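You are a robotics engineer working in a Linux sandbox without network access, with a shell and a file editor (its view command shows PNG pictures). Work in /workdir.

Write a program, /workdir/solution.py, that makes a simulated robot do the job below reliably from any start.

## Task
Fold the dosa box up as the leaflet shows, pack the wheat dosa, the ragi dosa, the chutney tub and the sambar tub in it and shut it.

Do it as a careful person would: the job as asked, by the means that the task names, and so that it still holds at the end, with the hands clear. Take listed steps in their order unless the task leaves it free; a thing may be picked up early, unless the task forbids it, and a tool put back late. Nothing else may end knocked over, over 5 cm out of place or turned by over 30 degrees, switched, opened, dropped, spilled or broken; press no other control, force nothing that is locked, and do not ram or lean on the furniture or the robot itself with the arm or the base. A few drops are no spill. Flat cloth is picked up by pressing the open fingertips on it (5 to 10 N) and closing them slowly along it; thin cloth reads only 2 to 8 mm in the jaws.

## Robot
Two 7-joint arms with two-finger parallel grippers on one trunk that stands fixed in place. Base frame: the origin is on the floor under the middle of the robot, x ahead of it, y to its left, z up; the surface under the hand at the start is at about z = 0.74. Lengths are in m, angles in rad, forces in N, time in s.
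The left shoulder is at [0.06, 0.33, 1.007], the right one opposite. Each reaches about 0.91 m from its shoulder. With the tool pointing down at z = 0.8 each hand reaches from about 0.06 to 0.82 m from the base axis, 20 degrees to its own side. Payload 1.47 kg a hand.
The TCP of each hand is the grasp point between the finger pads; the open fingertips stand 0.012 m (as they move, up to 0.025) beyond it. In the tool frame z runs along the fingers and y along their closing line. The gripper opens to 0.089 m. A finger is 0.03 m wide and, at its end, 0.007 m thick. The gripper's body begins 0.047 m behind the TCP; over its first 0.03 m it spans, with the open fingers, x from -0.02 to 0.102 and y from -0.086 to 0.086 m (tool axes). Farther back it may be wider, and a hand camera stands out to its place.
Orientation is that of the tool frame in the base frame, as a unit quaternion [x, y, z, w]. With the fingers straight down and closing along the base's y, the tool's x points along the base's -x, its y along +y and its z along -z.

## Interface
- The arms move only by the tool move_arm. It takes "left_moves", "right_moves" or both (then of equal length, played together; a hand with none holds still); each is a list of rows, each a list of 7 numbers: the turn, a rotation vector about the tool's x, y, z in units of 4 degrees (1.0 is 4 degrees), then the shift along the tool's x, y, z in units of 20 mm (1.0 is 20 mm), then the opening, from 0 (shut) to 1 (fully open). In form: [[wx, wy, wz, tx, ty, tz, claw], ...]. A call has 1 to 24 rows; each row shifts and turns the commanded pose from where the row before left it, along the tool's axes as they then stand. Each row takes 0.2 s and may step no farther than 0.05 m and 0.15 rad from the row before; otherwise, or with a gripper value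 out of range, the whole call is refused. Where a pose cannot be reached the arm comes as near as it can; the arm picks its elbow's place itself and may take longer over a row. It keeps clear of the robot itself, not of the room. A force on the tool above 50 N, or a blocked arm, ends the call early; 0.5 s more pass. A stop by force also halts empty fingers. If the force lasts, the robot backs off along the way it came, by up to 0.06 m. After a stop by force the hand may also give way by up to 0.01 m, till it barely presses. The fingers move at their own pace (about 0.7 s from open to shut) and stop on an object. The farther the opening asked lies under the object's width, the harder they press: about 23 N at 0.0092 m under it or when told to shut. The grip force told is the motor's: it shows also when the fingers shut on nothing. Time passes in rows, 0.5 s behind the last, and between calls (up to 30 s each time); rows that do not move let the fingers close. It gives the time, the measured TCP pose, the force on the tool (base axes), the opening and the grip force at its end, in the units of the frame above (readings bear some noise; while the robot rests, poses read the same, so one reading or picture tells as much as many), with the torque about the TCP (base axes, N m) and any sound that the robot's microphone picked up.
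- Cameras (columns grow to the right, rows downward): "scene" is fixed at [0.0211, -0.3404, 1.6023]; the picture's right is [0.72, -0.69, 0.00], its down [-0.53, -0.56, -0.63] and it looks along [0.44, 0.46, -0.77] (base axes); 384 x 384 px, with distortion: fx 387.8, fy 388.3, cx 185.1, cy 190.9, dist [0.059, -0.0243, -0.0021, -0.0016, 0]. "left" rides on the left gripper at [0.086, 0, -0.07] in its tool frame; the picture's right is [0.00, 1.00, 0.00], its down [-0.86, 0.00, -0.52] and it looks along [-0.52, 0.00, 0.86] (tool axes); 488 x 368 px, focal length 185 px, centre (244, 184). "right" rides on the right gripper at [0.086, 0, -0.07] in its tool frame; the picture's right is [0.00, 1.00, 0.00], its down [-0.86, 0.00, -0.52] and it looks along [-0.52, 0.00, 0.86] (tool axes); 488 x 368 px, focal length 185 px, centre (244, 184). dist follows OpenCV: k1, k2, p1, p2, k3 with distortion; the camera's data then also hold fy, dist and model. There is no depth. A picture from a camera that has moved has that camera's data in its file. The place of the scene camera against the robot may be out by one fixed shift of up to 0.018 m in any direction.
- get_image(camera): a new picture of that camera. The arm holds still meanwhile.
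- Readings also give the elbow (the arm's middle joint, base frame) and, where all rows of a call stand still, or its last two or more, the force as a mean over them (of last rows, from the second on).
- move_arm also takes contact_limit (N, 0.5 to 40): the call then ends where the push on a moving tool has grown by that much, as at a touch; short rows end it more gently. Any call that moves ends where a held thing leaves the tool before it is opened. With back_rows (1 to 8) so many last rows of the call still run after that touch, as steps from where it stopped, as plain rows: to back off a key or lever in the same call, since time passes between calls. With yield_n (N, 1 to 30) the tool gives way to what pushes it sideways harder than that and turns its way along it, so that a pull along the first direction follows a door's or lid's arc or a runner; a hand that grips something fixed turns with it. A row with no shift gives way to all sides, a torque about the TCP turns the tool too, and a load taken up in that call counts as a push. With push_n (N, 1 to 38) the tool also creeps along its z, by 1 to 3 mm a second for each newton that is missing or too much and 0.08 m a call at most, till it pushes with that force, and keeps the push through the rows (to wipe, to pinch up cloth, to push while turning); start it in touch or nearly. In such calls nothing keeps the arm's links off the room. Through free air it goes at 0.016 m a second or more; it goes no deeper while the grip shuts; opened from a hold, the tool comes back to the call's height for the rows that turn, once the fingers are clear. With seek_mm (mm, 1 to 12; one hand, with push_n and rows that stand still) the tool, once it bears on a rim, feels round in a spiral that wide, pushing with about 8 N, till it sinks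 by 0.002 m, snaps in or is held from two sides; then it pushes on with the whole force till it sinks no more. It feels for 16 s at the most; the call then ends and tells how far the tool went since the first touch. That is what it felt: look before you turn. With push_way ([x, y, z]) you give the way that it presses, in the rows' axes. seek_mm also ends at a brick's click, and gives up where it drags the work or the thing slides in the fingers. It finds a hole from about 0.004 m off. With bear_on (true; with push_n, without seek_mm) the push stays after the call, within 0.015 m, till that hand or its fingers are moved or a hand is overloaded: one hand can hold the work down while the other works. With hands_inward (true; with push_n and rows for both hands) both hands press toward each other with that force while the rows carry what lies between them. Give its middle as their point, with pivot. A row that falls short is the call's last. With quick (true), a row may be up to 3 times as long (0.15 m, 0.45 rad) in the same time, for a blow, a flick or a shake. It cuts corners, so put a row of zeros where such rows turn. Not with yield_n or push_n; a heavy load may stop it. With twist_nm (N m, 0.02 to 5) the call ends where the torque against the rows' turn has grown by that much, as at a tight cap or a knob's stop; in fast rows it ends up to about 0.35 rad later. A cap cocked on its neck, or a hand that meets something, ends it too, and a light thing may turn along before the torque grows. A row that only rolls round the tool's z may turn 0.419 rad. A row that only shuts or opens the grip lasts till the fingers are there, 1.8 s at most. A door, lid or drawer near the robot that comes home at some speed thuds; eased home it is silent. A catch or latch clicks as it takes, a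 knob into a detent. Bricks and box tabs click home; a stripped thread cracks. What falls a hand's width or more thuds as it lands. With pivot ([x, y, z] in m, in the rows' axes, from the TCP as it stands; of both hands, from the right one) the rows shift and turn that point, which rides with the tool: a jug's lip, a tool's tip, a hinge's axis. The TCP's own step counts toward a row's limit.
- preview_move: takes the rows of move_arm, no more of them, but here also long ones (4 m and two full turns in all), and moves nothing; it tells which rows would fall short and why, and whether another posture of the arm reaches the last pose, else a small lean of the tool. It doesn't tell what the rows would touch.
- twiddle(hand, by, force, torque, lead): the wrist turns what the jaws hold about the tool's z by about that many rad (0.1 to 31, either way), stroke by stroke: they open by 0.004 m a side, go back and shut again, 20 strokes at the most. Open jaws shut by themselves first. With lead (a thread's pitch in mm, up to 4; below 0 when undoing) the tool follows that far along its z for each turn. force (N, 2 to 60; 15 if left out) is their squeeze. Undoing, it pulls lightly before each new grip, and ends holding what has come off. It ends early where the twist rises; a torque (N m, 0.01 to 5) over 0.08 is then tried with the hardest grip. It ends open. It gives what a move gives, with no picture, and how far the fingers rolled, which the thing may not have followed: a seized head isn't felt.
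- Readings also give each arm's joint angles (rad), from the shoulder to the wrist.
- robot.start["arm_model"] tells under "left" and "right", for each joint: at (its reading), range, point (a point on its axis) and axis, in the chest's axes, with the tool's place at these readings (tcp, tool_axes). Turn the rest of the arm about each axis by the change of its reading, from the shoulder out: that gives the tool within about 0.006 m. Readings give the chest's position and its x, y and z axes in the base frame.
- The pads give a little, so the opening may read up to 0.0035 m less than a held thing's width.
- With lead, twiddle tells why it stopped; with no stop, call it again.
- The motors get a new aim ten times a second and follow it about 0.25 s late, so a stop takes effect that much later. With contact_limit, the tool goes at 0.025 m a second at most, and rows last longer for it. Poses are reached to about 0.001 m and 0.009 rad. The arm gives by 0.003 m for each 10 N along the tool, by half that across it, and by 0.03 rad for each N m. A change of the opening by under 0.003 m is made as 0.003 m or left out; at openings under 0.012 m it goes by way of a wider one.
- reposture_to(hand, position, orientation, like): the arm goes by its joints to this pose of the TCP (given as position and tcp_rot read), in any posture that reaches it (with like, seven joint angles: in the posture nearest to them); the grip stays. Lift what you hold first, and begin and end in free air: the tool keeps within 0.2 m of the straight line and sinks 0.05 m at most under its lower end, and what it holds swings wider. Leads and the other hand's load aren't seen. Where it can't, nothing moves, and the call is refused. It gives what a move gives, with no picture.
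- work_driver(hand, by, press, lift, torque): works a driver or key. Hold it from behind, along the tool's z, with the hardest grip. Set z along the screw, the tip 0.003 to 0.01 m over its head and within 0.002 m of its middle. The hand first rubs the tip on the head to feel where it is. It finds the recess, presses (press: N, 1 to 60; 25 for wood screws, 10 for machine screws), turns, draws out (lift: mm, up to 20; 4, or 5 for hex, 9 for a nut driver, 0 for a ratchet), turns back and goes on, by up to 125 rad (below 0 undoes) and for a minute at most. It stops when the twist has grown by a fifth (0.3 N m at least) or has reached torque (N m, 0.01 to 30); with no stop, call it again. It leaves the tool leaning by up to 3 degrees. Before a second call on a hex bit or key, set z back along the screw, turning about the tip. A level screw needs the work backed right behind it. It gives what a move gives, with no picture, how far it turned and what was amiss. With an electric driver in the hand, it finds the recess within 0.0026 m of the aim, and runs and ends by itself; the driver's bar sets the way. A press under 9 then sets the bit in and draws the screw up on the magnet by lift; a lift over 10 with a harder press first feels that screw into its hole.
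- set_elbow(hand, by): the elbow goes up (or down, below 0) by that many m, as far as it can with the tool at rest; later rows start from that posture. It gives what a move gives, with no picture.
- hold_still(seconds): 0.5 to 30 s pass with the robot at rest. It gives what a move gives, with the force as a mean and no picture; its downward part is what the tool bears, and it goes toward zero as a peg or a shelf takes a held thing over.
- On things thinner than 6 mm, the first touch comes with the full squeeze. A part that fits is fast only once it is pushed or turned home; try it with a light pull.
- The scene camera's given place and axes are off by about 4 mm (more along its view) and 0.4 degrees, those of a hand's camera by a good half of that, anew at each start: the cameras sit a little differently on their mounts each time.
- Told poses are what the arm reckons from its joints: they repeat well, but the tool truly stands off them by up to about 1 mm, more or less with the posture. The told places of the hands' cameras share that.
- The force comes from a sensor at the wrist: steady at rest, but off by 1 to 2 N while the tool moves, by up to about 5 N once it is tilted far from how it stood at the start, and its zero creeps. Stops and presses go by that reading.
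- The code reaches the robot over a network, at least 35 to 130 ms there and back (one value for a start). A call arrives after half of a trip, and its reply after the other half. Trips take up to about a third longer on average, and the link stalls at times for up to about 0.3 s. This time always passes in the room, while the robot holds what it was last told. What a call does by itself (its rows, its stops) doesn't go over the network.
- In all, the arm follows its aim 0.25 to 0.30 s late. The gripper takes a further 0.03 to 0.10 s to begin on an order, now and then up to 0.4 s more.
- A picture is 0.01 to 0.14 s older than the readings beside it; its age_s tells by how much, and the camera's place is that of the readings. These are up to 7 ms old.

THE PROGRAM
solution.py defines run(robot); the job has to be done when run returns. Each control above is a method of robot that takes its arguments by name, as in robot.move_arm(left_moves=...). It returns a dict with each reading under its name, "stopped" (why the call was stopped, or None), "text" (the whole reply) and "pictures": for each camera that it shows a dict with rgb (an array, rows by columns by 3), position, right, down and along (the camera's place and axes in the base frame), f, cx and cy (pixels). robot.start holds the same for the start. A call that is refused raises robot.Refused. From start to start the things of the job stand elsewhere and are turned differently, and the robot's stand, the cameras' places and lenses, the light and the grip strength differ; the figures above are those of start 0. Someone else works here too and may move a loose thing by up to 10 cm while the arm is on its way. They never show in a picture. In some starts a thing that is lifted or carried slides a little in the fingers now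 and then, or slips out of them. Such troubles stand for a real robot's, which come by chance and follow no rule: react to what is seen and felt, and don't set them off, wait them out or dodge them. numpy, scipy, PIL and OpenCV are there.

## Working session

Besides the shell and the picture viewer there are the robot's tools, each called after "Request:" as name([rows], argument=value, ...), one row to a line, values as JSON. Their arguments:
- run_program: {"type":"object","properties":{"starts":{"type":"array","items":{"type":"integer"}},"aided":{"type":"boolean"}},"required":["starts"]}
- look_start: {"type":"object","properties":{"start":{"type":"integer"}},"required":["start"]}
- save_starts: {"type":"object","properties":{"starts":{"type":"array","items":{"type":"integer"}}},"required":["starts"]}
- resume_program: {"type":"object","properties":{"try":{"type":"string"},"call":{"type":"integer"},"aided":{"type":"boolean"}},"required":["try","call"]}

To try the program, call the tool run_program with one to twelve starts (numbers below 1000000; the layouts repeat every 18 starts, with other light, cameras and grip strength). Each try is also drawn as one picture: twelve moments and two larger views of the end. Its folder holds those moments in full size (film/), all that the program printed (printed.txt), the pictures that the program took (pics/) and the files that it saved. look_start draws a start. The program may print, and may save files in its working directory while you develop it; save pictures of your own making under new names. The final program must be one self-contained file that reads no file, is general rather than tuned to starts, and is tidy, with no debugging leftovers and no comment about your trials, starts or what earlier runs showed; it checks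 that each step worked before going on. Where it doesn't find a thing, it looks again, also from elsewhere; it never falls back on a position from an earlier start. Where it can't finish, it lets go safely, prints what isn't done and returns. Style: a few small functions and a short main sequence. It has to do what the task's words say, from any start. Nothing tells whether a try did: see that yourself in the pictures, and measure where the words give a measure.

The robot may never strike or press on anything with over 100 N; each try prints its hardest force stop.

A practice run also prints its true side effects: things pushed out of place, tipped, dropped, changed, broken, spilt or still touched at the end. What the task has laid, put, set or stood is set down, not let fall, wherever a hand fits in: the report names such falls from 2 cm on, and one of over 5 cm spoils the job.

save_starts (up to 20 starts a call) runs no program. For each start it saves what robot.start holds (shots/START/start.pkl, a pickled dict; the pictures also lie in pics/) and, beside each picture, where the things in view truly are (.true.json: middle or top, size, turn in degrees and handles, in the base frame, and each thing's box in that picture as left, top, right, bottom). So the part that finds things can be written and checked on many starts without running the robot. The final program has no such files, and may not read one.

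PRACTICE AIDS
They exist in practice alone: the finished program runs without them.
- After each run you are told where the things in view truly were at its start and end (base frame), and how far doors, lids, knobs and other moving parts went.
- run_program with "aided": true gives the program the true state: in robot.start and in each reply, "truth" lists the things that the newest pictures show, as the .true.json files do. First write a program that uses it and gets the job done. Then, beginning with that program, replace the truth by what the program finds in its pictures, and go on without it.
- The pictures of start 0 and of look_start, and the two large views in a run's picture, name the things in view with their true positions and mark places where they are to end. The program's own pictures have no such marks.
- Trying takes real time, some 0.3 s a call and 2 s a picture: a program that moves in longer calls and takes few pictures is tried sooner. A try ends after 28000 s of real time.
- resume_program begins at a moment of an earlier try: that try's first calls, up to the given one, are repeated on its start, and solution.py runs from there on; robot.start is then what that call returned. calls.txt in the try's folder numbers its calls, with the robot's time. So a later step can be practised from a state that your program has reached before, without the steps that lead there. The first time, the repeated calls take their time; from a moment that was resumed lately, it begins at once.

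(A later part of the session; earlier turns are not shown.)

Request:
run_program(starts=[244,245,246,247,248,249,250,251,252,263,266,289], aided=true)

```text
start 244: the program ran to its end; ended at 859 s after 454 calls; force stops 0; side effects: none; picture: runs/067_start244/film.png
truly, at the start (base frame, m): dosa box middle [0.431, 0.107, 0.741], turned -102.0 degrees; wheat dosa middle [0.508, -0.381, 0.765], turned 12.0 degrees; dosa box inside top [0.433, 0.106, 0.743], turned -102.0 degrees; ragi dosa middle [0.497, -0.312, 0.765], turned 7.0 degrees; chutney tub middle [0.438, -0.226, 0.767], turned 9.0 degrees; sambar tub middle [0.527, -0.212, 0.767], turned 9.0 degrees; dosa box back wall middle [0.54, 0.085, 0.741], turned to -0.0 degrees (shut 90.0, open 0.0); dosa box right side middle [0.406, -0.016, 0.741], turned to 0.0 degrees (shut 90.0, open 0.0); dosa box right back ear middle [0.514, -0.038, 0.741], turned to 0.0 degrees (shut 90.0, open 0.0); dosa box front wall middle [0.323, 0.129, 0.741], turned to -0.0 degrees (shut 90.0, open 0.0); dosa box left side middle [0.457, 0.23, 0.741], turned to 0.0 degrees (shut 90.0, open 0.0); dosa box right front ear middle [0.296, 0.006, 0.741], turned to -0.0 degrees (shut 90.0, open 0.0); dosa box wall top middle [0.296, 0.134, 0.741], turned to -0.0 degrees (shut 90.0, open 0.0); dosa box left back ear middle [0.565, 0.208, 0.741], turned to 0.0 degrees (shut 90.0, open 0.0); dosa box lid middle [0.643, 0.063, 0.741], turned to 0.0 degrees (shut 90.0, open 0.0); dosa box inner wall middle [0.27, 0.14, 0.741], turned to -0.0 degrees (shut 90.0, open 0.0)
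truly, at the end (base frame, m): dosa box wall top middle [0.35, 0.259, 0.789], turned to 92.7 degrees (shut 90.0, open 0.0); dosa box lid middle [0.414, 0.195, 0.787], turned to 94.3 degrees (shut 90.0, open 0.0); dosa box lid flap middle [0.356, 0.253, 0.765], turned to 85.4 degrees (shut 90.0, open 0.0); dosa box front wall middle [0.348, 0.261, 0.766], turned to 89.4 degrees (shut 90.0, open 0.0); dosa box left lid wing middle [0.481, 0.266, 0.768], turned to 90.7 degrees (shut 90.0, open 0.0); dosa box left side middle [0.481, 0.272, 0.766], turned to 89.7 degrees (shut 90.0, open 0.0); dosa box right side middle [0.338, 0.128, 0.766], turned to 90.1 degrees (shut 90.0, open 0.0); dosa box back wall middle [0.472, 0.138, 0.766], turned to 87.5 degrees (shut 90.0, open 0.0); dosa box right back ear middle [0.416, 0.088, 0.765], turned to 89.4 degrees (shut 90.0, open 0.0); parts board middle [0.493, -0.289, 0.745], turned 9.0 degrees; dosa box leaflet middle [0.719, 0.483, 0.873], turned -100.0 degrees
truly, parts that move: dosa box back wall turns from 90 (shut) to 0 (open) degrees: -0 at the start, -0.2 to 90.5 on the way, 87.5 at the end; dosa box right side turns from 90 (shut) to 0 (open) degrees: 0 at the start, 0 to 149.5 on the way, 90.1 at the end; dosa box right back ear turns from 90 (shut) to 0 (open) degrees: 0 at the start, -40 to 150.5 on the way, 89.4 at the end; dosa box front wall turns from 90 (shut) to 0 (open) degrees: -0 at the start, -0 to 90.7 on the way, 89.4 at the end; dosa box left side turns from 90 (shut) to 0 (open) degrees: 0 at the start, 0 to 148.1 on the way, 89.7 at the end; dosa box right front ear turns from 90 (shut) to 0 (open) degrees: -0 at the start, -40 to 146.9 on the way, 89.6 at the end; dosa box wall top turns from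 90 (shut) to 0 (open) degrees: -0 at the start, -0 to 97.5 on the way, 92.7 at the end; dosa box left back ear turns from 90 (shut) to 0 (open) degrees: 0 at the start, -34.2 to 147.4 on the way, 89.4 at the end
== finished (#454 t859) mounts [array([-1.3,  0.6,  0.1, -3.9, -0.2, -1. ]), array([ 1.1, -0.4,  1.3, -0.8,  2.8, -0.2])]

start 245: the program ran to its end; ended at 850 s after 442 calls; force stops 0; side effects: none; picture: runs/067_start245/film.png
truly, at the start (base frame, m): dosa box middle [0.494, 0.176, 0.741], turned -88.0 degrees; wheat dosa middle [0.429, -0.22, 0.765], turned -13.0 degrees; dosa box inside top [0.495, 0.176, 0.743], turned -88.0 degrees; ragi dosa middle [0.448, -0.153, 0.765], turned -18.0 degrees; chutney tub middle [0.431, -0.05, 0.767], turned -16.0 degrees; sambar tub middle [0.518, -0.075, 0.767], turned -16.0 degrees; parts board middle [0.455, -0.13, 0.745], turned -16.0 degrees; dosa box left side middle [0.49, 0.301, 0.741], turned to 0.0 degrees (shut 90.0, open 0.0); dosa box front wall middle [0.383, 0.172, 0.741], turned to -0.0 degrees (shut 90.0, open 0.0); dosa box left front ear middle [0.377, 0.298, 0.741], turned to -0.0 degrees (shut 90.0, open 0.0); dosa box back wall middle [0.604, 0.179, 0.741], turned to -0.0 degrees (shut 90.0, open 0.0); dosa box wall top middle [0.356, 0.171, 0.741], turned to -0.0 degrees (shut 90.0, open 0.0); dosa box left back ear middle [0.6, 0.305, 0.741], turned to 0.0 degrees (shut 90.0, open 0.0); dosa box inner wall middle [0.329, 0.171, 0.741], turned to -0.0 degrees (shut 90.0, open 0.0); dosa box right side middle [0.498, 0.05, 0.741], turned to 0.0 degrees (shut 90.0, open 0.0); dosa box right front ear middle [0.385, 0.047, 0.741], turned to -0.0 degrees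 (shut 90.0, open 0.0)
truly, at the end (base frame, m): dosa box wall top middle [0.289, 0.144, 0.79], turned to 89.7 degrees (shut 90.0, open 0.0); dosa box lid middle [0.373, 0.175, 0.788], turned to 92.0 degrees (shut 90.0, open 0.0); dosa box lid flap middle [0.296, 0.147, 0.767], turned to 88.0 degrees (shut 90.0, open 0.0); dosa box inner wall middle [0.293, 0.146, 0.766], turned to 89.4 degrees (shut 90.0, open 0.0); dosa box front wall middle [0.286, 0.143, 0.766], turned to 89.4 degrees (shut 90.0, open 0.0); dosa box left lid wing middle [0.337, 0.265, 0.77], turned to 89.6 degrees (shut 90.0, open 0.0); dosa box left side middle [0.333, 0.269, 0.766], turned to 89.3 degrees (shut 90.0, open 0.0); dosa box right side middle [0.402, 0.078, 0.766], turned to 90.2 degrees (shut 90.0, open 0.0); dosa box back wall middle [0.449, 0.203, 0.766], turned to 89.0 degrees (shut 90.0, open 0.0); parts board middle [0.455, -0.13, 0.745], turned -16.0 degrees
truly, parts that move: dosa box left side turns from 90 (shut) to 0 (open) degrees: 0 at the start, 0 to 147.2 on the way, 89.3 at the end; dosa box front wall turns from 90 (shut) to 0 (open) degrees: -0 at the start, -0 to 90.7 on the way, 89.4 at the end; dosa box left front ear turns from 90 (shut) to 0 (open) degrees: -0 at the start, -29.8 to 149.2 on the way, 89.6 at the end; dosa box back wall turns from 90 (shut) to 0 (open) degrees: -0 at the start, -0.3 to 90.5 on the way, 89 at the end; dosa box wall top turns from 90 (shut) to 0 (open) degrees: -0 at the start, -0 to 97.6 on the way, 89.7 at the end; dosa box left back ear turns from 90 (shut) to 0 (open) degrees: 0 at the start, -29.7 to 146.9 on the way, 89.5 at the end; dosa box inner wall turns from 90 (shut) to 0 (open) degrees: -0 at the start, -0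 to 109.4 on the way, 89.4 at the end; dosa box right side turns from 90 (shut) to 0 (open) degrees: 0 at the start, 0 to 147.9 on the way, 90.2 at the end
== finished (#442 t850) mounts [array([ 2.6,  3.9,  1.6,  2.9,  3.2, -3.8]), array([ 2.1,  1.3, -0.2,  0.2,  2.8, -0.8])]

start 246: the program ran to its end; ended at 878 s after 474 calls; force stops 0; side effects: none; picture: runs/067_start246/film.png
truly, at the start (base frame, m): dosa box middle [0.474, 0.199, 0.741], turned -93.0 degrees; wheat dosa middle [0.427, -0.056, 0.765], turned -155.0 degrees; dosa box inside top [0.475, 0.199, 0.743], turned -93.0 degrees; ragi dosa middle [0.452, -0.121, 0.765], turned -160.0 degrees; chutney tub middle [0.529, -0.191, 0.767], turned -158.0 degrees; sambar tub middle [0.445, -0.225, 0.767], turned -158.0 degrees; parts board middle [0.461, -0.143, 0.745], turned -158.0 degrees; dosa box back wall middle [0.584, 0.194, 0.741], turned to -0.0 degrees (shut 90.0, open 0.0); dosa box left back ear middle [0.589, 0.32, 0.741], turned to 0.0 degrees (shut 90.0, open 0.0); dosa box lid middle [0.69, 0.19, 0.741], turned to 0.0 degrees (shut 90.0, open 0.0); dosa box left lid wing middle [0.698, 0.305, 0.741], turned to 0.0 degrees (shut 90.0, open 0.0); dosa box left side middle [0.479, 0.325, 0.741], turned to 0.0 degrees (shut 90.0, open 0.0); dosa box right back ear middle [0.578, 0.069, 0.741], turned to 0.0 degrees (shut 90.0, open 0.0); dosa box lid flap middle [0.791, 0.185, 0.741], turned to 0.0 degrees (shut 90.0, open 0.0); dosa box right lid wing middle [0.688, 0.074, 0.741], turned to 0.0 degrees (shut 90.0, open 0.0); dosa box right side middle [0.468, 0.074, 0.741], turned to 0.0 degrees (shut 90.0, open 0.0)
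truly, at the end (base frame, m): dosa box wall top middle [0.283, 0.121, 0.79], turned to 89.2 degrees (shut 90.0, open 0.0); dosa box lid middle [0.369, 0.149, 0.788], turned to 93.8 degrees (shut 90.0, open 0.0); dosa box lid flap middle [0.291, 0.124, 0.766], turned to 85.9 degrees (shut 90.0, open 0.0); dosa box inner wall middle [0.286, 0.122, 0.766], turned to 89.9 degrees (shut 90.0, open 0.0); dosa box front wall middle [0.279, 0.12, 0.766], turned to 89.4 degrees (shut 90.0, open 0.0); dosa box left lid wing middle [0.337, 0.241, 0.769], turned to 89.5 degrees (shut 90.0, open 0.0); dosa box left side middle [0.331, 0.243, 0.766], turned to 90.0 degrees (shut 90.0, open 0.0); dosa box right side middle [0.393, 0.05, 0.766], turned to 90.0 degrees (shut 90.0, open 0.0); dosa box back wall middle [0.446, 0.173, 0.766], turned to 87.4 degrees (shut 90.0, open 0.0); parts board middle [0.461, -0.143, 0.745], turned -158.0 degrees
truly, parts that move: dosa box back wall turns from 90 (shut) to 0 (open) degrees: -0 at the start, -0.1 to 90.5 on the way, 87.4 at the end; dosa box left back ear turns from 90 (shut) to 0 (open) degrees: 0 at the start, -37.4 to 150.1 on the way, 89.4 at the end; dosa box lid turns from 90 (shut) to 0 (open) degrees: 0 at the start, -1.2 to 93.8 on the way, 93.8 at the end; dosa box left lid wing turns from 90 (shut) to 0 (open) degrees: 0 at the start, 0 to 151.8 on the way, 89.5 at the end; dosa box left side turns from 90 (shut) to 0 (open) degrees: 0 at the start, 0 to 148.9 on the way, 90 at the end; dosa box right back ear turns from 90 (shut) to 0 (open) degrees: 0 at the start, -30.4 to 153 on the way, 89.4 at the end; dosa box lid flap turns from 90 (shut) to 0 (open) degrees: 0 at the start, 0 to 113.1 on the way, 85.9 at the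 end; dosa box right lid wing turns from 90 (shut) to 0 (open) degrees: 0 at the start, 0 to 150 on the way, 88.5 at the end
Trying again: the right hand was held up: a row fell short
== finished (#474 t878) mounts [array([ 3. ,  2.3,  0.1,  2.3, -0.2,  1.2]), array([ 1.7, -0.1, -1.2,  1.9,  2.6, -3.1])]

start 247: the program ran to its end; ended at 830 s after 442 calls; force stops 0; side effects: none; picture: runs/067_start247/film.png
truly, at the start (base frame, m): dosa box middle [0.459, 0.157, 0.741], turned -102.0 degrees; wheat dosa middle [0.498, -0.252, 0.765], turned -6.0 degrees; dosa box inside top [0.461, 0.157, 0.743], turned -102.0 degrees; ragi dosa middle [0.509, -0.183, 0.765], turned -11.0 degrees; chutney tub middle [0.48, -0.083, 0.767], turned -9.0 degrees; sambar tub middle [0.569, -0.098, 0.767], turned -9.0 degrees; dosa box right side middle [0.432, 0.034, 0.741], turned to 0.0 degrees (shut 90.0, open 0.0); dosa box front wall middle [0.351, 0.181, 0.741], turned to -0.0 degrees (shut 90.0, open 0.0); dosa box back wall middle [0.568, 0.133, 0.741], turned to -0.0 degrees (shut 90.0, open 0.0); dosa box wall top middle [0.324, 0.187, 0.741], turned to -0.0 degrees (shut 90.0, open 0.0); dosa box right front ear middle [0.323, 0.059, 0.741], turned to -0.0 degrees (shut 90.0, open 0.0); dosa box right back ear middle [0.54, 0.011, 0.741], turned to 0.0 degrees (shut 90.0, open 0.0); dosa box left side middle [0.486, 0.28, 0.741], turned to 0.0 degrees (shut 90.0, open 0.0); dosa box inner wall middle [0.298, 0.193, 0.741], turned to -0.0 degrees (shut 90.0, open 0.0); dosa box left front ear middle [0.377, 0.304, 0.741], turned to -0.0 degrees (shut 90.0, open 0.0); dosa box left back ear middle [0.594, 0.256, 0.741], turned to 0.0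 degrees (shut 90.0, open 0.0)
truly, at the end (base frame, m): dosa box wall top middle [0.261, 0.111, 0.79], turned to 89.1 degrees (shut 90.0, open 0.0); dosa box lid middle [0.35, 0.13, 0.789], turned to 92.3 degrees (shut 90.0, open 0.0); dosa box lid flap middle [0.269, 0.113, 0.769], turned to 87.4 degrees (shut 90.0, open 0.0); dosa box inner wall middle [0.265, 0.112, 0.766], turned to 90.0 degrees (shut 90.0, open 0.0); dosa box front wall middle [0.258, 0.111, 0.766], turned to 89.4 degrees (shut 90.0, open 0.0); dosa box left lid wing middle [0.327, 0.224, 0.77], turned to 90.2 degrees (shut 90.0, open 0.0); dosa box right lid wing middle [0.367, 0.034, 0.77], turned to 90.1 degrees (shut 90.0, open 0.0); dosa box left side middle [0.322, 0.228, 0.766], turned to 89.2 degrees (shut 90.0, open 0.0); dosa box right side middle [0.364, 0.029, 0.766], turned to 89.9 degrees (shut 90.0, open 0.0); dosa box back wall middle [0.429, 0.146, 0.766], turned to 87.9 degrees (shut 90.0, open 0.0); parts board middle [0.513, -0.159, 0.745], turned -9.0 degrees
truly, parts that move: dosa box right side turns from 90 (shut) to 0 (open) degrees: 0 at the start, 0 to 147 on the way, 89.9 at the end; dosa box front wall turns from 90 (shut) to 0 (open) degrees: -0 at the start, -0 to 90.6 on the way, 89.4 at the end; dosa box back wall turns from 90 (shut) to 0 (open) degrees: -0 at the start, -0.5 to 90.5 on the way, 87.9 at the end; dosa box wall top turns from 90 (shut) to 0 (open) degrees: -0 at the start, -0 to 97.7 on the way, 89.1 at the end; dosa box right front ear turns from 90 (shut) to 0 (open) degrees: -0 at the start, -28.9 to 144.2 on the way, 89.6 at the end; dosa box right back ear turns from 90 (shut) to 0 (open) degrees: 0 at the start, -28.9 to 145 on the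 way, 89.5 at the end; dosa box left side turns from 90 (shut) to 0 (open) degrees: 0 at the start, 0 to 148.6 on the way, 89.2 at the end; dosa box inner wall turns from 90 (shut) to 0 (open) degrees: -0 at the start, -0 to 109.9 on the way, 90 at the end
== finished (#442 t830) mounts [array([ 0.1,  1.7,  1. ,  0.8,  0.4, -2.3]), array([ 2.6, -0.6, -2.4,  0.3, -1.3, -2.9])]

start 248: the program ran to its end; ended at 884 s after 470 calls; force stops 0; side effects: none; picture: runs/067_start248/film.png
truly, at the start (base frame, m): dosa box middle [0.436, 0.01, 0.741], turned -85.0 degrees; wheat dosa middle [0.512, -0.367, 0.765], turned 51.0 degrees; dosa box inside top [0.438, 0.01, 0.743], turned -85.0 degrees; ragi dosa middle [0.46, -0.319, 0.765], turned 46.0 degrees; chutney tub middle [0.361, -0.289, 0.767], turned 48.0 degrees; sambar tub middle [0.421, -0.223, 0.767], turned 48.0 degrees; dosa box back wall middle [0.547, 0.019, 0.741], turned to -0.0 degrees (shut 90.0, open 0.0); dosa box left side middle [0.426, 0.136, 0.741], turned to 0.0 degrees (shut 90.0, open 0.0); dosa box left back ear middle [0.536, 0.144, 0.741], turned to 0.0 degrees (shut 90.0, open 0.0); dosa box front wall middle [0.326, 0.001, 0.741], turned to -0.0 degrees (shut 90.0, open 0.0); dosa box right side middle [0.446, -0.115, 0.741], turned to 0.0 degrees (shut 90.0, open 0.0); dosa box wall top middle [0.299, -0.001, 0.741], turned to -0.0 degrees (shut 90.0, open 0.0); dosa box left front ear middle [0.314, 0.126, 0.741], turned to -0.0 degrees (shut 90.0, open 0.0); dosa box right back ear middle [0.556, -0.106, 0.741], turned to 0.0 degrees (shut 90.0, open 0.0); dosa box lid middle [0.652, 0.027, 0.741], turned to 0.0 degrees (shut 90.0, open 0.0); dosa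 box inner wall middle [0.272, -0.003, 0.741], turned to -0.0 degrees (shut 90.0, open 0.0)
truly, at the end (base frame, m): dosa box inside top [0.415, 0.115, 0.743], turned -133.0 degrees; dosa box back wall middle [0.477, 0.056, 0.766], turned to 87.4 degrees (shut 90.0, open 0.0); dosa box lid middle [0.419, 0.111, 0.788], turned to 93.5 degrees (shut 90.0, open 0.0); dosa box right lid wing middle [0.35, 0.042, 0.77], turned to 89.1 degrees (shut 90.0, open 0.0); dosa box left lid wing middle [0.483, 0.184, 0.77], turned to 90.4 degrees (shut 90.0, open 0.0); parts board middle [0.443, -0.304, 0.745], turned 48.0 degrees; dosa box right side middle [0.344, 0.042, 0.766], turned to 90.1 degrees (shut 90.0, open 0.0); dosa box left side middle [0.483, 0.19, 0.766], turned to 89.8 degrees (shut 90.0, open 0.0); dosa box wall top middle [0.353, 0.173, 0.79], turned to 87.3 degrees (shut 90.0, open 0.0); dosa box front wall middle [0.35, 0.175, 0.766], turned to 89.4 degrees (shut 90.0, open 0.0); dosa box inner wall middle [0.355, 0.171, 0.766], turned to 91.9 degrees (shut 90.0, open 0.0); dosa box leaflet middle [0.694, 0.47, 0.873], turned -96.0 degrees
truly, parts that move: dosa box back wall turns from 90 (shut) to 0 (open) degrees: -0 at the start, -0.2 to 90.5 on the way, 87.4 at the end; dosa box left side turns from 90 (shut) to 0 (open) degrees: 0 at the start, 0 to 147.8 on the way, 89.8 at the end; dosa box left back ear turns from 90 (shut) to 0 (open) degrees: 0 at the start, -32.6 to 138.6 on the way, 89.4 at the end; dosa box front wall turns from 90 (shut) to 0 (open) degrees: -0 at the start, -0 to 90.7 on the way, 89.4 at the end; dosa box right side turns from 90 (shut) to 0 (open) degrees: 0 at the start, 0 to 150.1 on the way, 90.1 at the end;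 dosa box wall top turns from 90 (shut) to 0 (open) degrees: -0 at the start, -0 to 97.7 on the way, 87.3 at the end; dosa box left front ear turns from 90 (shut) to 0 (open) degrees: -0 at the start, -32.7 to 140.5 on the way, 89.6 at the end; dosa box right back ear turns from 90 (shut) to 0 (open) degrees: 0 at the start, -42.5 to 148.2 on the way, 89.4 at the end
== finished (#470 t884) mounts [array([-0.2,  0.9,  0.2, -0.2, -0.2, -0.9]), array([-0.1,  0.8, -2.4,  3.3, -0.1, -2.7])]

start 249: the program ran to its end; ended at 843 s after 451 calls; force stops 0; side effects: none; picture: runs/067_start249/film.png
truly, at the start (base frame, m): dosa box middle [0.492, 0.16, 0.741], turned -100.0 degrees; wheat dosa middle [0.535, -0.178, 0.765], turned 93.0 degrees; dosa box inside top [0.493, 0.16, 0.743], turned -100.0 degrees; ragi dosa middle [0.465, -0.178, 0.765], turned 88.0 degrees; chutney tub middle [0.371, -0.223, 0.767], turned 90.0 degrees; sambar tub middle [0.371, -0.133, 0.767], turned 90.0 degrees; parts board middle [0.441, -0.178, 0.745], turned 90.0 degrees; dosa box front wall middle [0.382, 0.179, 0.741], turned to -0.0 degrees (shut 90.0, open 0.0); dosa box wall top middle [0.355, 0.183, 0.741], turned to -0.0 degrees (shut 90.0, open 0.0); dosa box inner wall middle [0.329, 0.188, 0.741], turned to -0.0 degrees (shut 90.0, open 0.0); dosa box right side middle [0.471, 0.036, 0.741], turned to 0.0 degrees (shut 90.0, open 0.0); dosa box right front ear middle [0.36, 0.055, 0.741], turned to -0.0 degrees (shut 90.0, open 0.0); dosa box left side middle [0.513, 0.284, 0.741], turned to 0.0 degrees (shut 90.0, open 0.0); dosa box left front ear middle [0.402, 0.303, 0.741], turned to -0.0 degrees (shut 90.0, open 0.0); dosa box back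 wall middle [0.601, 0.142, 0.741], turned to -0.0 degrees (shut 90.0, open 0.0); dosa box right back ear middle [0.58, 0.018, 0.741], turned to 0.0 degrees (shut 90.0, open 0.0)
truly, at the end (base frame, m): dosa box wall top middle [0.268, 0.107, 0.79], turned to 89.2 degrees (shut 90.0, open 0.0); dosa box lid middle [0.356, 0.129, 0.789], turned to 92.6 degrees (shut 90.0, open 0.0); dosa box lid flap middle [0.276, 0.109, 0.769], turned to 87.0 degrees (shut 90.0, open 0.0); dosa box inner wall middle [0.272, 0.108, 0.766], turned to 89.9 degrees (shut 90.0, open 0.0); dosa box front wall middle [0.265, 0.107, 0.766], turned to 89.4 degrees (shut 90.0, open 0.0); dosa box right lid wing middle [0.377, 0.034, 0.771], turned to 89.5 degrees (shut 90.0, open 0.0); dosa box left lid wing middle [0.329, 0.223, 0.771], turned to 89.1 degrees (shut 90.0, open 0.0); dosa box right side middle [0.374, 0.029, 0.766], turned to 89.8 degrees (shut 90.0, open 0.0); dosa box left side middle [0.324, 0.226, 0.766], turned to 89.2 degrees (shut 90.0, open 0.0); dosa box back wall middle [0.434, 0.149, 0.766], turned to 87.5 degrees (shut 90.0, open 0.0); parts board middle [0.441, -0.178, 0.745], turned 90.0 degrees
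truly, parts that move: dosa box front wall turns from 90 (shut) to 0 (open) degrees: -0 at the start, -0 to 90.7 on the way, 89.4 at the end; dosa box wall top turns from 90 (shut) to 0 (open) degrees: -0 at the start, -0 to 97.6 on the way, 89.2 at the end; dosa box inner wall turns from 90 (shut) to 0 (open) degrees: -0 at the start, -0 to 109.6 on the way, 89.9 at the end; dosa box right side turns from 90 (shut) to 0 (open) degrees: 0 at the start, 0 to 148.7 on the way, 89.8 at the end; dosa box right front ear turns from 90 (shut) to 0 (open) degrees: -0 at the start, -36.8 to 143.6 on the way, 89.6 at the end; dosa box left side turns from 90 (shut) to 0 (open) degrees: 0 at the start, 0 to 147 on the way, 89.2 at the end; dosa box left front ear turns from 90 (shut) to 0 (open) degrees: -0 at the start, -28.8 to 146.6 on the way, 89.6 at the end; dosa box back wall turns from 90 (shut) to 0 (open) degrees: -0 at the start, -0 to 90.5 on the way, 87.5 at the end
== finished (#451 t843) mounts [array([ 2.1,  0.3,  3.7, -0.7, -0.4, -0.5]), array([ 2.4,  1.7,  4. , -0.8,  2.4,  3.5])]

start 250: the program ran to its end; ended at 526 s after 245 calls; force stops 0; side effects: none; picture: runs/067_start250/film.png
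truly, at the start (base frame, m): dosa box middle [0.444, 0.145, 0.741], turned -106.0 degrees; wheat dosa middle [0.355, -0.196, 0.765], turned -114.0 degrees; dosa box inside top [0.445, 0.144, 0.743], turned -106.0 degrees; ragi dosa middle [0.417, -0.228, 0.765], turned -119.0 degrees; chutney tub middle [0.521, -0.231, 0.767], turned -117.0 degrees; sambar tub middle [0.479, -0.311, 0.767], turned -117.0 degrees; dosa box right side middle [0.409, 0.024, 0.741], turned to 0.0 degrees (shut 90.0, open 0.0); dosa box right front ear middle [0.301, 0.055, 0.741], turned to -0.0 degrees (shut 90.0, open 0.0); dosa box front wall middle [0.337, 0.175, 0.741], turned to -0.0 degrees (shut 90.0, open 0.0); dosa box wall top middle [0.311, 0.183, 0.741], turned to -0.0 degrees (shut 90.0, open 0.0); dosa box inner wall middle [0.285, 0.19, 0.741], turned to -0.0 degrees (shut 90.0, open 0.0); dosa box right back ear middle [0.515, -0.006, 0.741], turned to 0.0 degrees (shut 90.0, open 0.0); dosa box back wall middle [0.55, 0.114, 0.741], turned to -0.0 degrees (shut 90.0, open 0.0); parts board middle [0.438, -0.239, 0.745], turned -117.0 degrees; dosa box left side middle [0.478, 0.265, 0.741], turned to 0.0 degrees (shut 90.0, open 0.0); dosa box left front ear middle [0.37, 0.296, 0.741], turned to -0.0 degrees (shut 90.0, open 0.0)
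truly, at the end (base frame, m): dosa box middle [0.414, 0.174, 0.742], turned -132.0 degrees; wheat dosa middle [0.355, -0.196, 0.765], turned -114.0 degrees; dosa box inside top [0.416, 0.172, 0.743], turned -132.0 degrees; ragi dosa middle [0.417, -0.228, 0.765], turned -119.0 degrees; chutney tub middle [0.521, -0.231, 0.767], turned -117.0 degrees; sambar tub middle [0.479, -0.311, 0.767], turned -117.0 degrees; dosa box wall top middle [0.352, 0.229, 0.79], turned to 89.6 degrees (shut 90.0, open 0.0); dosa box inner wall middle [0.355, 0.227, 0.766], turned to 89.5 degrees (shut 90.0, open 0.0); dosa box front wall middle [0.35, 0.231, 0.766], turned to 89.4 degrees (shut 90.0, open 0.0); dosa box right side middle [0.347, 0.098, 0.766], turned to 89.2 degrees (shut 90.0, open 0.0); dosa box left side middle [0.482, 0.249, 0.766], turned to 89.8 degrees (shut 90.0, open 0.0); parts board middle [0.438, -0.239, 0.745], turned -117.0 degrees; dosa box right back ear middle [0.429, 0.06, 0.766], turned to 83.5 degrees (shut 90.0, open 0.0); dosa box left back ear middle [0.528, 0.173, 0.766], turned to 85.8 degrees (shut 90.0, open 0.0); dosa box back wall middle [0.497, 0.1, 0.742], turned to -0.3 degrees (shut 90.0, open 0.0); dosa box right lid wing middle [0.501, -0.059, 0.742], turned to 0.0 degrees (shut 90.0, open 0.0)
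truly, parts that move: dosa box right side turns from 90 (shut) to 0 (open) degrees: 0 at the start, 0 to 147.5 on the way, 89.2 at the end; dosa box right front ear turns from 90 (shut) to 0 (open) degrees: -0 at the start, -31.6 to 146.3 on the way, 89.6 at the end; dosa box front wall turns from 90 (shut) to 0 (open) degrees: -0 at the start, -0 to 90.6 on the way, 89.4 at the end; dosa box wall top turns from 90 (shut) to 0 (open) degrees: -0 at the start, -0 to 97.9 on the way, 89.6 at the end; dosa box inner wall turns from 90 (shut) to 0 (open) degrees: -0 at the start, -0 to 109.7 on the way, 89.5 at the end; dosa box right back ear turns from 90 (shut) to 0 (open) degrees: 0 at the start, -31.6 to 145.7 on the way, 83.5 at the end; dosa box back wall turns from 90 (shut) to 0 (open) degrees: -0 at the start, -0.3 to 0.2 on the way, -0.3 at the end; dosa box left side turns from 90 (shut) to 0 (open) degrees: 0 at the start, 0 to 148.6 on the way, 89.8 at the end
Trying again: the right hand was held up: a row fell short
Trying again: the right hand was held up: a row fell short
Trying again: the right hand was held up: a row fell short
Trying again: the right hand was held up: a row fell short
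STOPPED: the card does not stay as it is folded

start 251: the program ran to its end; ended at 855 s after 446 calls; force stops 0; side effects: none; picture: runs/067_start251/film.png
truly, at the start (base frame, m): dosa box middle [0.52, 0.2, 0.741], turned -118.0 degrees; wheat dosa middle [0.395, -0.221, 0.765], turned -34.0 degrees; dosa box inside top [0.521, 0.199, 0.743], turned -118.0 degrees; ragi dosa middle [0.437, -0.165, 0.765], turned -39.0 degrees; chutney tub middle [0.458, -0.063, 0.767], turned -37.0 degrees; sambar tub middle [0.53, -0.118, 0.767], turned -37.0 degrees; parts board middle [0.452, -0.146, 0.745], turned -37.0 degrees; dosa box right front ear middle [0.362, 0.141, 0.741], turned to -0.0 degrees (shut 90.0, open 0.0); dosa box right side middle [0.461, 0.089, 0.741], turned to 0.0 degrees (shut 90.0, open 0.0); dosa box front wall middle [0.421, 0.251, 0.741], turned to -0.0 degrees (shut 90.0, open 0.0); dosa box wall top middle [0.397, 0.264, 0.741], turned to -0.0 degrees (shut 90.0, open 0.0); dosa box inner wall middle [0.373, 0.277, 0.741], turned to -0.0 degrees (shut 90.0, open 0.0); dosa box right back ear middle [0.559, 0.038, 0.741], turned to 0.0 degrees (shut 90.0, open 0.0); dosa box right lid wing middle [0.66, -0.004, 0.741], turned to 0.0 degrees (shut 90.0, open 0.0); dosa box left front ear middle [0.478, 0.363, 0.741], turned to -0.0 degrees (shut 90.0, open 0.0); dosa box back wall middle [0.618, 0.149, 0.741], turned to -0.0 degrees (shut 90.0, open 0.0)
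truly, at the end (base frame, m): dosa box wall top middle [0.281, 0.157, 0.79], turned to 89.6 degrees (shut 90.0, open 0.0); dosa box lid middle [0.365, 0.19, 0.788], turned to 92.7 degrees (shut 90.0, open 0.0); dosa box lid flap middle [0.289, 0.16, 0.768], turned to 87.1 degrees (shut 90.0, open 0.0); dosa box inner wall middle [0.285, 0.159, 0.766], turned to 89.6 degrees (shut 90.0, open 0.0); dosa box front wall middle [0.278, 0.156, 0.766], turned to 89.4 degrees (shut 90.0, open 0.0); dosa box left lid wing middle [0.327, 0.28, 0.77], turned to 89.8 degrees (shut 90.0, open 0.0); dosa box left side middle [0.322, 0.283, 0.766], turned to 89.3 degrees (shut 90.0, open 0.0); dosa box right side middle [0.396, 0.094, 0.766], turned to 89.9 degrees (shut 90.0, open 0.0); parts board middle [0.452, -0.146, 0.745], turned -37.0 degrees
truly, parts that move: dosa box right front ear turns from 90 (shut) to 0 (open) degrees: -0 at the start, -32.5 to 144.3 on the way, 89.6 at the end; dosa box right side turns from 90 (shut) to 0 (open) degrees: 0 at the start, 0 to 147.8 on the way, 89.9 at the end; dosa box front wall turns from 90 (shut) to 0 (open) degrees: -0 at the start, -0 to 90.6 on the way, 89.4 at the end; dosa box wall top turns from 90 (shut) to 0 (open) degrees: -0 at the start, -0 to 97.7 on the way, 89.6 at the end; dosa box inner wall turns from 90 (shut) to 0 (open) degrees: -0 at the start, -0 to 109.7 on the way, 89.6 at the end; dosa box right back ear turns from 90 (shut) to 0 (open) degrees: 0 at the start, -32.5 to 144.7 on the way, 89.5 at the end; dosa box right lid wing turns from 90 (shut) to 0 (open) degrees: 0 at the start, 0 to 148.6 on the way, 88 at the end; dosa box left front ear turns from 90 (shut) to 0 (open) degrees: -0 at the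 start, -28.4 to 149.5 on the way, 89.6 at the end
== finished (#446 t855) mounts [array([-0.5,  0.4,  2.2,  1.8,  0.2, -5.3]), array([-0.9,  1.1,  3.5,  1.1,  1.7, -0.9])]

start 252: the program ran to its end; ended at 845 s after 450 calls; force stops 0; side effects: none; picture: runs/067_start252/film.png
truly, at the start (base frame, m): dosa box middle [0.447, 0.21, 0.741], turned -105.0 degrees; wheat dosa middle [0.412, -0.051, 0.765], turned -161.0 degrees; dosa box inside top [0.448, 0.209, 0.743], turned -105.0 degrees; ragi dosa middle [0.431, -0.118, 0.765], turned -166.0 degrees; chutney tub middle [0.501, -0.195, 0.767], turned -164.0 degrees; sambar tub middle [0.414, -0.221, 0.767], turned -164.0 degrees; parts board middle [0.438, -0.141, 0.745], turned -164.0 degrees; dosa box right side middle [0.414, 0.088, 0.741], turned to 0.0 degrees (shut 90.0, open 0.0); dosa box right back ear middle [0.521, 0.06, 0.741], turned to 0.0 degrees (shut 90.0, open 0.0); dosa box back wall middle [0.554, 0.181, 0.741], turned to -0.0 degrees (shut 90.0, open 0.0); dosa box front wall middle [0.34, 0.238, 0.741], turned to -0.0 degrees (shut 90.0, open 0.0); dosa box right front ear middle [0.306, 0.118, 0.741], turned to -0.0 degrees (shut 90.0, open 0.0); dosa box wall top middle [0.313, 0.245, 0.741], turned to -0.0 degrees (shut 90.0, open 0.0); dosa box inner wall middle [0.287, 0.252, 0.741], turned to -0.0 degrees (shut 90.0, open 0.0); dosa box left side middle [0.479, 0.331, 0.741], turned to 0.0 degrees (shut 90.0, open 0.0); dosa box left back ear middle [0.586, 0.302, 0.741], turned to 0.0 degrees (shut 90.0, open 0.0)
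truly, at the end (base frame, m): dosa box wall top middle [0.264, 0.133, 0.79], turned to 90.0 degrees (shut 90.0, open 0.0); dosa box lid middle [0.352, 0.158, 0.788], turned to 93.2 degrees (shut 90.0, open 0.0); dosa box lid flap middle [0.272, 0.135, 0.768], turned to 86.5 degrees (shut 90.0, open 0.0); dosa box inner wall middle [0.268, 0.134, 0.766], turned to 89.1 degrees (shut 90.0, open 0.0); dosa box front wall middle [0.261, 0.132, 0.766], turned to 89.4 degrees (shut 90.0, open 0.0); dosa box left lid wing middle [0.322, 0.25, 0.77], turned to 90.0 degrees (shut 90.0, open 0.0); dosa box right lid wing middle [0.375, 0.063, 0.77], turned to 87.9 degrees (shut 90.0, open 0.0); dosa box left side middle [0.317, 0.254, 0.766], turned to 89.3 degrees (shut 90.0, open 0.0); dosa box right side middle [0.372, 0.058, 0.766], turned to 90.0 degrees (shut 90.0, open 0.0); dosa box back wall middle [0.429, 0.18, 0.766], turned to 87.5 degrees (shut 90.0, open 0.0); parts board middle [0.438, -0.141, 0.745], turned -164.0 degrees
truly, parts that move: dosa box right side turns from 90 (shut) to 0 (open) degrees: 0 at the start, 0 to 148.5 on the way, 90 at the end; dosa box right back ear turns from 90 (shut) to 0 (open) degrees: 0 at the start, -35.5 to 144.4 on the way, 89.4 at the end; dosa box back wall turns from 90 (shut) to 0 (open) degrees: -0 at the start, -0.4 to 90.5 on the way, 87.5 at the end; dosa box front wall turns from 90 (shut) to 0 (open) degrees: -0 at the start, -0 to 90.6 on the way, 89.4 at the end; dosa box right front ear turns from 90 (shut) to 0 (open) degrees: -0 at the start, -35.5 to 145.5 on the way, 89.6 at the end; dosa box wall top turns from 90 (shut) to 0 (open) degrees: -0 at the start, -0 to 97.5 on the way, 90 at the end; dosa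 box inner wall turns from 90 (shut) to 0 (open) degrees: -0 at the start, -0 to 108.9 on the way, 89.1 at the end; dosa box left side turns from 90 (shut) to 0 (open) degrees: 0 at the start, 0 to 147.2 on the way, 89.3 at the end
== finished (#450 t845) mounts [array([-0.7,  1.8,  1.1,  1.7, -0.2, -3.7]), array([ 2.8,  1.3, -5.4, -0.3,  1.1, -3.7])]

start 263: the program ran to its end; ended at 828 s after 441 calls; force stops 0; side effects: none; picture: runs/067_start263/film.png
truly, at the start (base frame, m): dosa box middle [0.494, 0.176, 0.741], turned -88.0 degrees; wheat dosa middle [0.429, -0.22, 0.765], turned -13.0 degrees; dosa box inside top [0.495, 0.176, 0.743], turned -88.0 degrees; ragi dosa middle [0.448, -0.153, 0.765], turned -18.0 degrees; chutney tub middle [0.431, -0.05, 0.767], turned -16.0 degrees; sambar tub middle [0.518, -0.075, 0.767], turned -16.0 degrees; dosa box left side middle [0.49, 0.301, 0.741], turned to 0.0 degrees (shut 90.0, open 0.0); dosa box front wall middle [0.383, 0.172, 0.741], turned to -0.0 degrees (shut 90.0, open 0.0); dosa box left front ear middle [0.377, 0.298, 0.741], turned to -0.0 degrees (shut 90.0, open 0.0); dosa box wall top middle [0.356, 0.171, 0.741], turned to -0.0 degrees (shut 90.0, open 0.0); dosa box back wall middle [0.604, 0.179, 0.741], turned to -0.0 degrees (shut 90.0, open 0.0); dosa box left back ear middle [0.6, 0.305, 0.741], turned to 0.0 degrees (shut 90.0, open 0.0); dosa box inner wall middle [0.329, 0.171, 0.741], turned to -0.0 degrees (shut 90.0, open 0.0); parts board middle [0.455, -0.13, 0.745], turned -16.0 degrees; dosa box right side middle [0.498, 0.05, 0.741], turned to 0.0 degrees (shut 90.0, open 0.0); dosa box right front ear middle [0.385, 0.047, 0.741], turned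 to -0.0 degrees (shut 90.0, open 0.0)
truly, at the end (base frame, m): dosa box wall top middle [0.27, 0.143, 0.79], turned to 89.1 degrees (shut 90.0, open 0.0); dosa box lid middle [0.356, 0.172, 0.789], turned to 92.9 degrees (shut 90.0, open 0.0); dosa box lid flap middle [0.278, 0.146, 0.769], turned to 86.7 degrees (shut 90.0, open 0.0); dosa box inner wall middle [0.274, 0.144, 0.766], turned to 90.0 degrees (shut 90.0, open 0.0); dosa box front wall middle [0.267, 0.142, 0.766], turned to 89.4 degrees (shut 90.0, open 0.0); dosa box left lid wing middle [0.322, 0.263, 0.77], turned to 89.0 degrees (shut 90.0, open 0.0); dosa box right lid wing middle [0.384, 0.079, 0.77], turned to 88.0 degrees (shut 90.0, open 0.0); dosa box right side middle [0.382, 0.073, 0.766], turned to 89.7 degrees (shut 90.0, open 0.0); dosa box left side middle [0.317, 0.266, 0.766], turned to 89.9 degrees (shut 90.0, open 0.0); dosa box back wall middle [0.432, 0.198, 0.766], turned to 87.3 degrees (shut 90.0, open 0.0); parts board middle [0.455, -0.13, 0.745], turned -16.0 degrees
truly, parts that move: dosa box left side turns from 90 (shut) to 0 (open) degrees: 0 at the start, 0 to 148.9 on the way, 89.9 at the end; dosa box front wall turns from 90 (shut) to 0 (open) degrees: -0 at the start, -0 to 90.6 on the way, 89.4 at the end; dosa box left front ear turns from 90 (shut) to 0 (open) degrees: -0 at the start, -37.5 to 150 on the way, 89.6 at the end; dosa box wall top turns from 90 (shut) to 0 (open) degrees: -0 at the start, -0 to 97.3 on the way, 89.1 at the end; dosa box back wall turns from 90 (shut) to 0 (open) degrees: -0 at the start, -0.1 to 90.5 on the way, 87.3 at the end; dosa box left back ear turns from 90 (shut) to 0 (open) degrees: 0 at the start, -37.4 to 145.5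 on the way, 89.4 at the end; dosa box inner wall turns from 90 (shut) to 0 (open) degrees: -0 at the start, -0 to 108.9 on the way, 90 at the end; dosa box right side turns from 90 (shut) to 0 (open) degrees: 0 at the start, 0 to 148.9 on the way, 89.7 at the end
== finished (#441 t828) mounts [array([-1. , -0.4,  3.4,  2.8,  0.2,  2.4]), array([ 1.1,  3.3, -3. , -1.3, -3.8, -0.2])]

start 266: the program ran to its end; ended at 840 s after 455 calls; force stops 0; side effects: none; picture: runs/067_start266/film.png
truly, at the start (base frame, m): dosa box middle [0.436, 0.01, 0.741], turned -85.0 degrees; wheat dosa middle [0.512, -0.367, 0.765], turned 51.0 degrees; dosa box inside top [0.438, 0.01, 0.743], turned -85.0 degrees; ragi dosa middle [0.46, -0.319, 0.765], turned 46.0 degrees; chutney tub middle [0.361, -0.289, 0.767], turned 48.0 degrees; sambar tub middle [0.421, -0.223, 0.767], turned 48.0 degrees; dosa box front wall middle [0.326, 0.001, 0.741], turned to -0.0 degrees (shut 90.0, open 0.0); dosa box left side middle [0.426, 0.136, 0.741], turned to 0.0 degrees (shut 90.0, open 0.0); dosa box wall top middle [0.299, -0.001, 0.741], turned to -0.0 degrees (shut 90.0, open 0.0); dosa box left front ear middle [0.314, 0.126, 0.741], turned to -0.0 degrees (shut 90.0, open 0.0); dosa box inner wall middle [0.272, -0.003, 0.741], turned to -0.0 degrees (shut 90.0, open 0.0); parts board middle [0.443, -0.303, 0.745], turned 48.0 degrees; dosa box back wall middle [0.547, 0.019, 0.741], turned to -0.0 degrees (shut 90.0, open 0.0); dosa box right side middle [0.446, -0.115, 0.741], turned to 0.0 degrees (shut 90.0, open 0.0); dosa box left back ear middle [0.536, 0.144, 0.741], turned to 0.0 degrees (shut 90.0, open 0.0); dosa box right front ear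 middle [0.334, -0.124, 0.741], turned to -0.0 degrees (shut 90.0, open 0.0)
truly, at the end (base frame, m): dosa box inside top [0.347, 0.089, 0.743], turned -119.0 degrees; dosa box back wall middle [0.423, 0.048, 0.766], turned to 87.4 degrees (shut 90.0, open 0.0); dosa box lid middle [0.352, 0.086, 0.789], turned to 93.0 degrees (shut 90.0, open 0.0); dosa box left lid wing middle [0.396, 0.173, 0.77], turned to 90.0 degrees (shut 90.0, open 0.0); dosa box right lid wing middle [0.303, 0.002, 0.77], turned to 88.9 degrees (shut 90.0, open 0.0); dosa box left side middle [0.395, 0.179, 0.766], turned to 89.5 degrees (shut 90.0, open 0.0); dosa box right side middle [0.297, 0.001, 0.766], turned to 89.9 degrees (shut 90.0, open 0.0); parts board middle [0.443, -0.303, 0.745], turned 48.0 degrees; dosa box leaflet middle [0.694, 0.47, 0.873], turned -96.0 degrees; dosa box wall top middle [0.273, 0.13, 0.79], turned to 90.0 degrees (shut 90.0, open 0.0); dosa box lid flap middle [0.28, 0.126, 0.769], turned to 86.6 degrees (shut 90.0, open 0.0); dosa box inner wall middle [0.276, 0.128, 0.766], turned to 89.1 degrees (shut 90.0, open 0.0); dosa box front wall middle [0.27, 0.131, 0.766], turned to 89.4 degrees (shut 90.0, open 0.0)
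truly, parts that move: dosa box front wall turns from 90 (shut) to 0 (open) degrees: -0 at the start, -0 to 90.6 on the way, 89.4 at the end; dosa box left side turns from 90 (shut) to 0 (open) degrees: 0 at the start, 0 to 148.2 on the way, 89.5 at the end; dosa box wall top turns from 90 (shut) to 0 (open) degrees: -0 at the start, -0 to 97.4 on the way, 90 at the end; dosa box left front ear turns from 90 (shut) to 0 (open) degrees: -0 at the start, -34.2 to 143.9 on the way, 89.6 at the end; dosa box inner wall turns from 90 (shut) to 0 (open) degrees: -0 at the start, -0 to 110.3 on the way, 89.1 at the end; dosa box back wall turns from 90 (shut) to 0 (open) degrees: -0 at the start, -0 to 90.5 on the way, 87.4 at the end; dosa box right side turns from 90 (shut) to 0 (open) degrees: 0 at the start, 0 to 150 on the way, 89.9 at the end; dosa box left back ear turns from 90 (shut) to 0 (open) degrees: 0 at the start, -34.1 to 144.2 on the way, 89.4 at the end
== finished (#455 t840) mounts [array([ 2. ,  0.5,  1.4, -0.6, -3. ,  4.3]), array([ 2. ,  0.5, -1.7,  1.5,  1.7,  0.6])]

start 289: the program ran to its end; ended at 965 s after 510 calls; force stops 0; side effects: none; picture: runs/067_start289/film.png
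truly, at the start (base frame, m): dosa box middle [0.571, 0.182, 0.741], turned 8.0 degrees; wheat dosa middle [0.756, -0.179, 0.765], turned 103.0 degrees; dosa box inside top [0.571, 0.184, 0.743], turned 8.0 degrees; ragi dosa middle [0.688, -0.191, 0.765], turned 98.0 degrees; chutney tub middle [0.603, -0.252, 0.767], turned 100.0 degrees; sambar tub middle [0.587, -0.164, 0.767], turned 100.0 degrees; dosa box left side middle [0.447, 0.165, 0.741], turned to 0.0 degrees (shut 90.0, open 0.0); dosa box left front ear middle [0.463, 0.053, 0.741], turned to -0.0 degrees (shut 90.0, open 0.0); dosa box front wall middle [0.587, 0.072, 0.741], turned to -0.0 degrees (shut 90.0, open 0.0); dosa box left back ear middle [0.432, 0.274, 0.741], turned to 0.0 degrees (shut 90.0, open 0.0); dosa box wall top middle [0.59, 0.045, 0.741], turned to -0.0 degrees (shut 90.0, open 0.0); dosa box inner wall middle [0.594, 0.019, 0.741], turned to -0.0 degrees (shut 90.0, open 0.0); dosa box back wall middle [0.556, 0.292, 0.741], turned to -0.0 degrees (shut 90.0, open 0.0); dosa box right side middle [0.696, 0.2, 0.741], turned to 0.0 degrees (shut 90.0, open 0.0); dosa box left lid wing middle [0.426, 0.383, 0.741], turned to 0.0 degrees (shut 90.0, open 0.0); dosa box right front ear middle [0.711, 0.088, 0.741], turned to -0.0 degrees (shut 90.0, open 0.0)
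truly, at the end (base frame, m): dosa box wall top middle [0.444, 0.246, 0.79], turned to 89.8 degrees (shut 90.0, open 0.0); dosa box lid middle [0.493, 0.17, 0.789], turned to 93.2 degrees (shut 90.0, open 0.0); dosa box lid flap middle [0.449, 0.239, 0.768], turned to 86.4 degrees (shut 90.0, open 0.0); dosa box front wall middle [0.442, 0.249, 0.766], turned to 89.4 degrees (shut 90.0, open 0.0); dosa box left lid wing middle [0.573, 0.225, 0.77], turned to 89.4 degrees (shut 90.0, open 0.0); dosa box right side middle [0.404, 0.121, 0.766], turned to 89.7 degrees (shut 90.0, open 0.0); dosa box left side middle [0.575, 0.231, 0.766], turned to 89.7 degrees (shut 90.0, open 0.0); dosa box back wall middle [0.537, 0.103, 0.766], turned to 87.4 degrees (shut 90.0, open 0.0); parts board middle [0.664, -0.196, 0.745], turned 100.0 degrees
truly, parts that move: dosa box left side turns from 90 (shut) to 0 (open) degrees: 0 at the start, 0 to 148.5 on the way, 89.7 at the end; dosa box left front ear turns from 90 (shut) to 0 (open) degrees: -0 at the start, -35.6 to 140.4 on the way, 89.6 at the end; dosa box front wall turns from 90 (shut) to 0 (open) degrees: -0 at the start, -0.1 to 90.7 on the way, 89.4 at the end; dosa box left back ear turns from 90 (shut) to 0 (open) degrees: 0 at the start, -35.6 to 145.3 on the way, 89.4 at the end; dosa box wall top turns from 90 (shut) to 0 (open) degrees: -0 at the start, -0 to 98.2 on the way, 89.8 at the end; dosa box inner wall turns from 90 (shut) to 0 (open) degrees: -0 at the start, -0 to 109.8 on the way, 89.4 at the end; dosa box back wall turns from 90 (shut) to 0 (open) degrees: -0 at the start, -0.2 to 90.5 on the way, 87.4 at the end; dosa box right side turns from 90 (shut) to 0 (open) degrees: 0 at the start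, 0 to 144.6 on the way, 89.7 at the end
== finished (#510 t965) mounts [array([ 3.4, -0.3,  4.8, -0. , -2.5,  0.6]), array([ 2.1,  0.9,  0.5,  2.9,  4.5, -0.4])]
```

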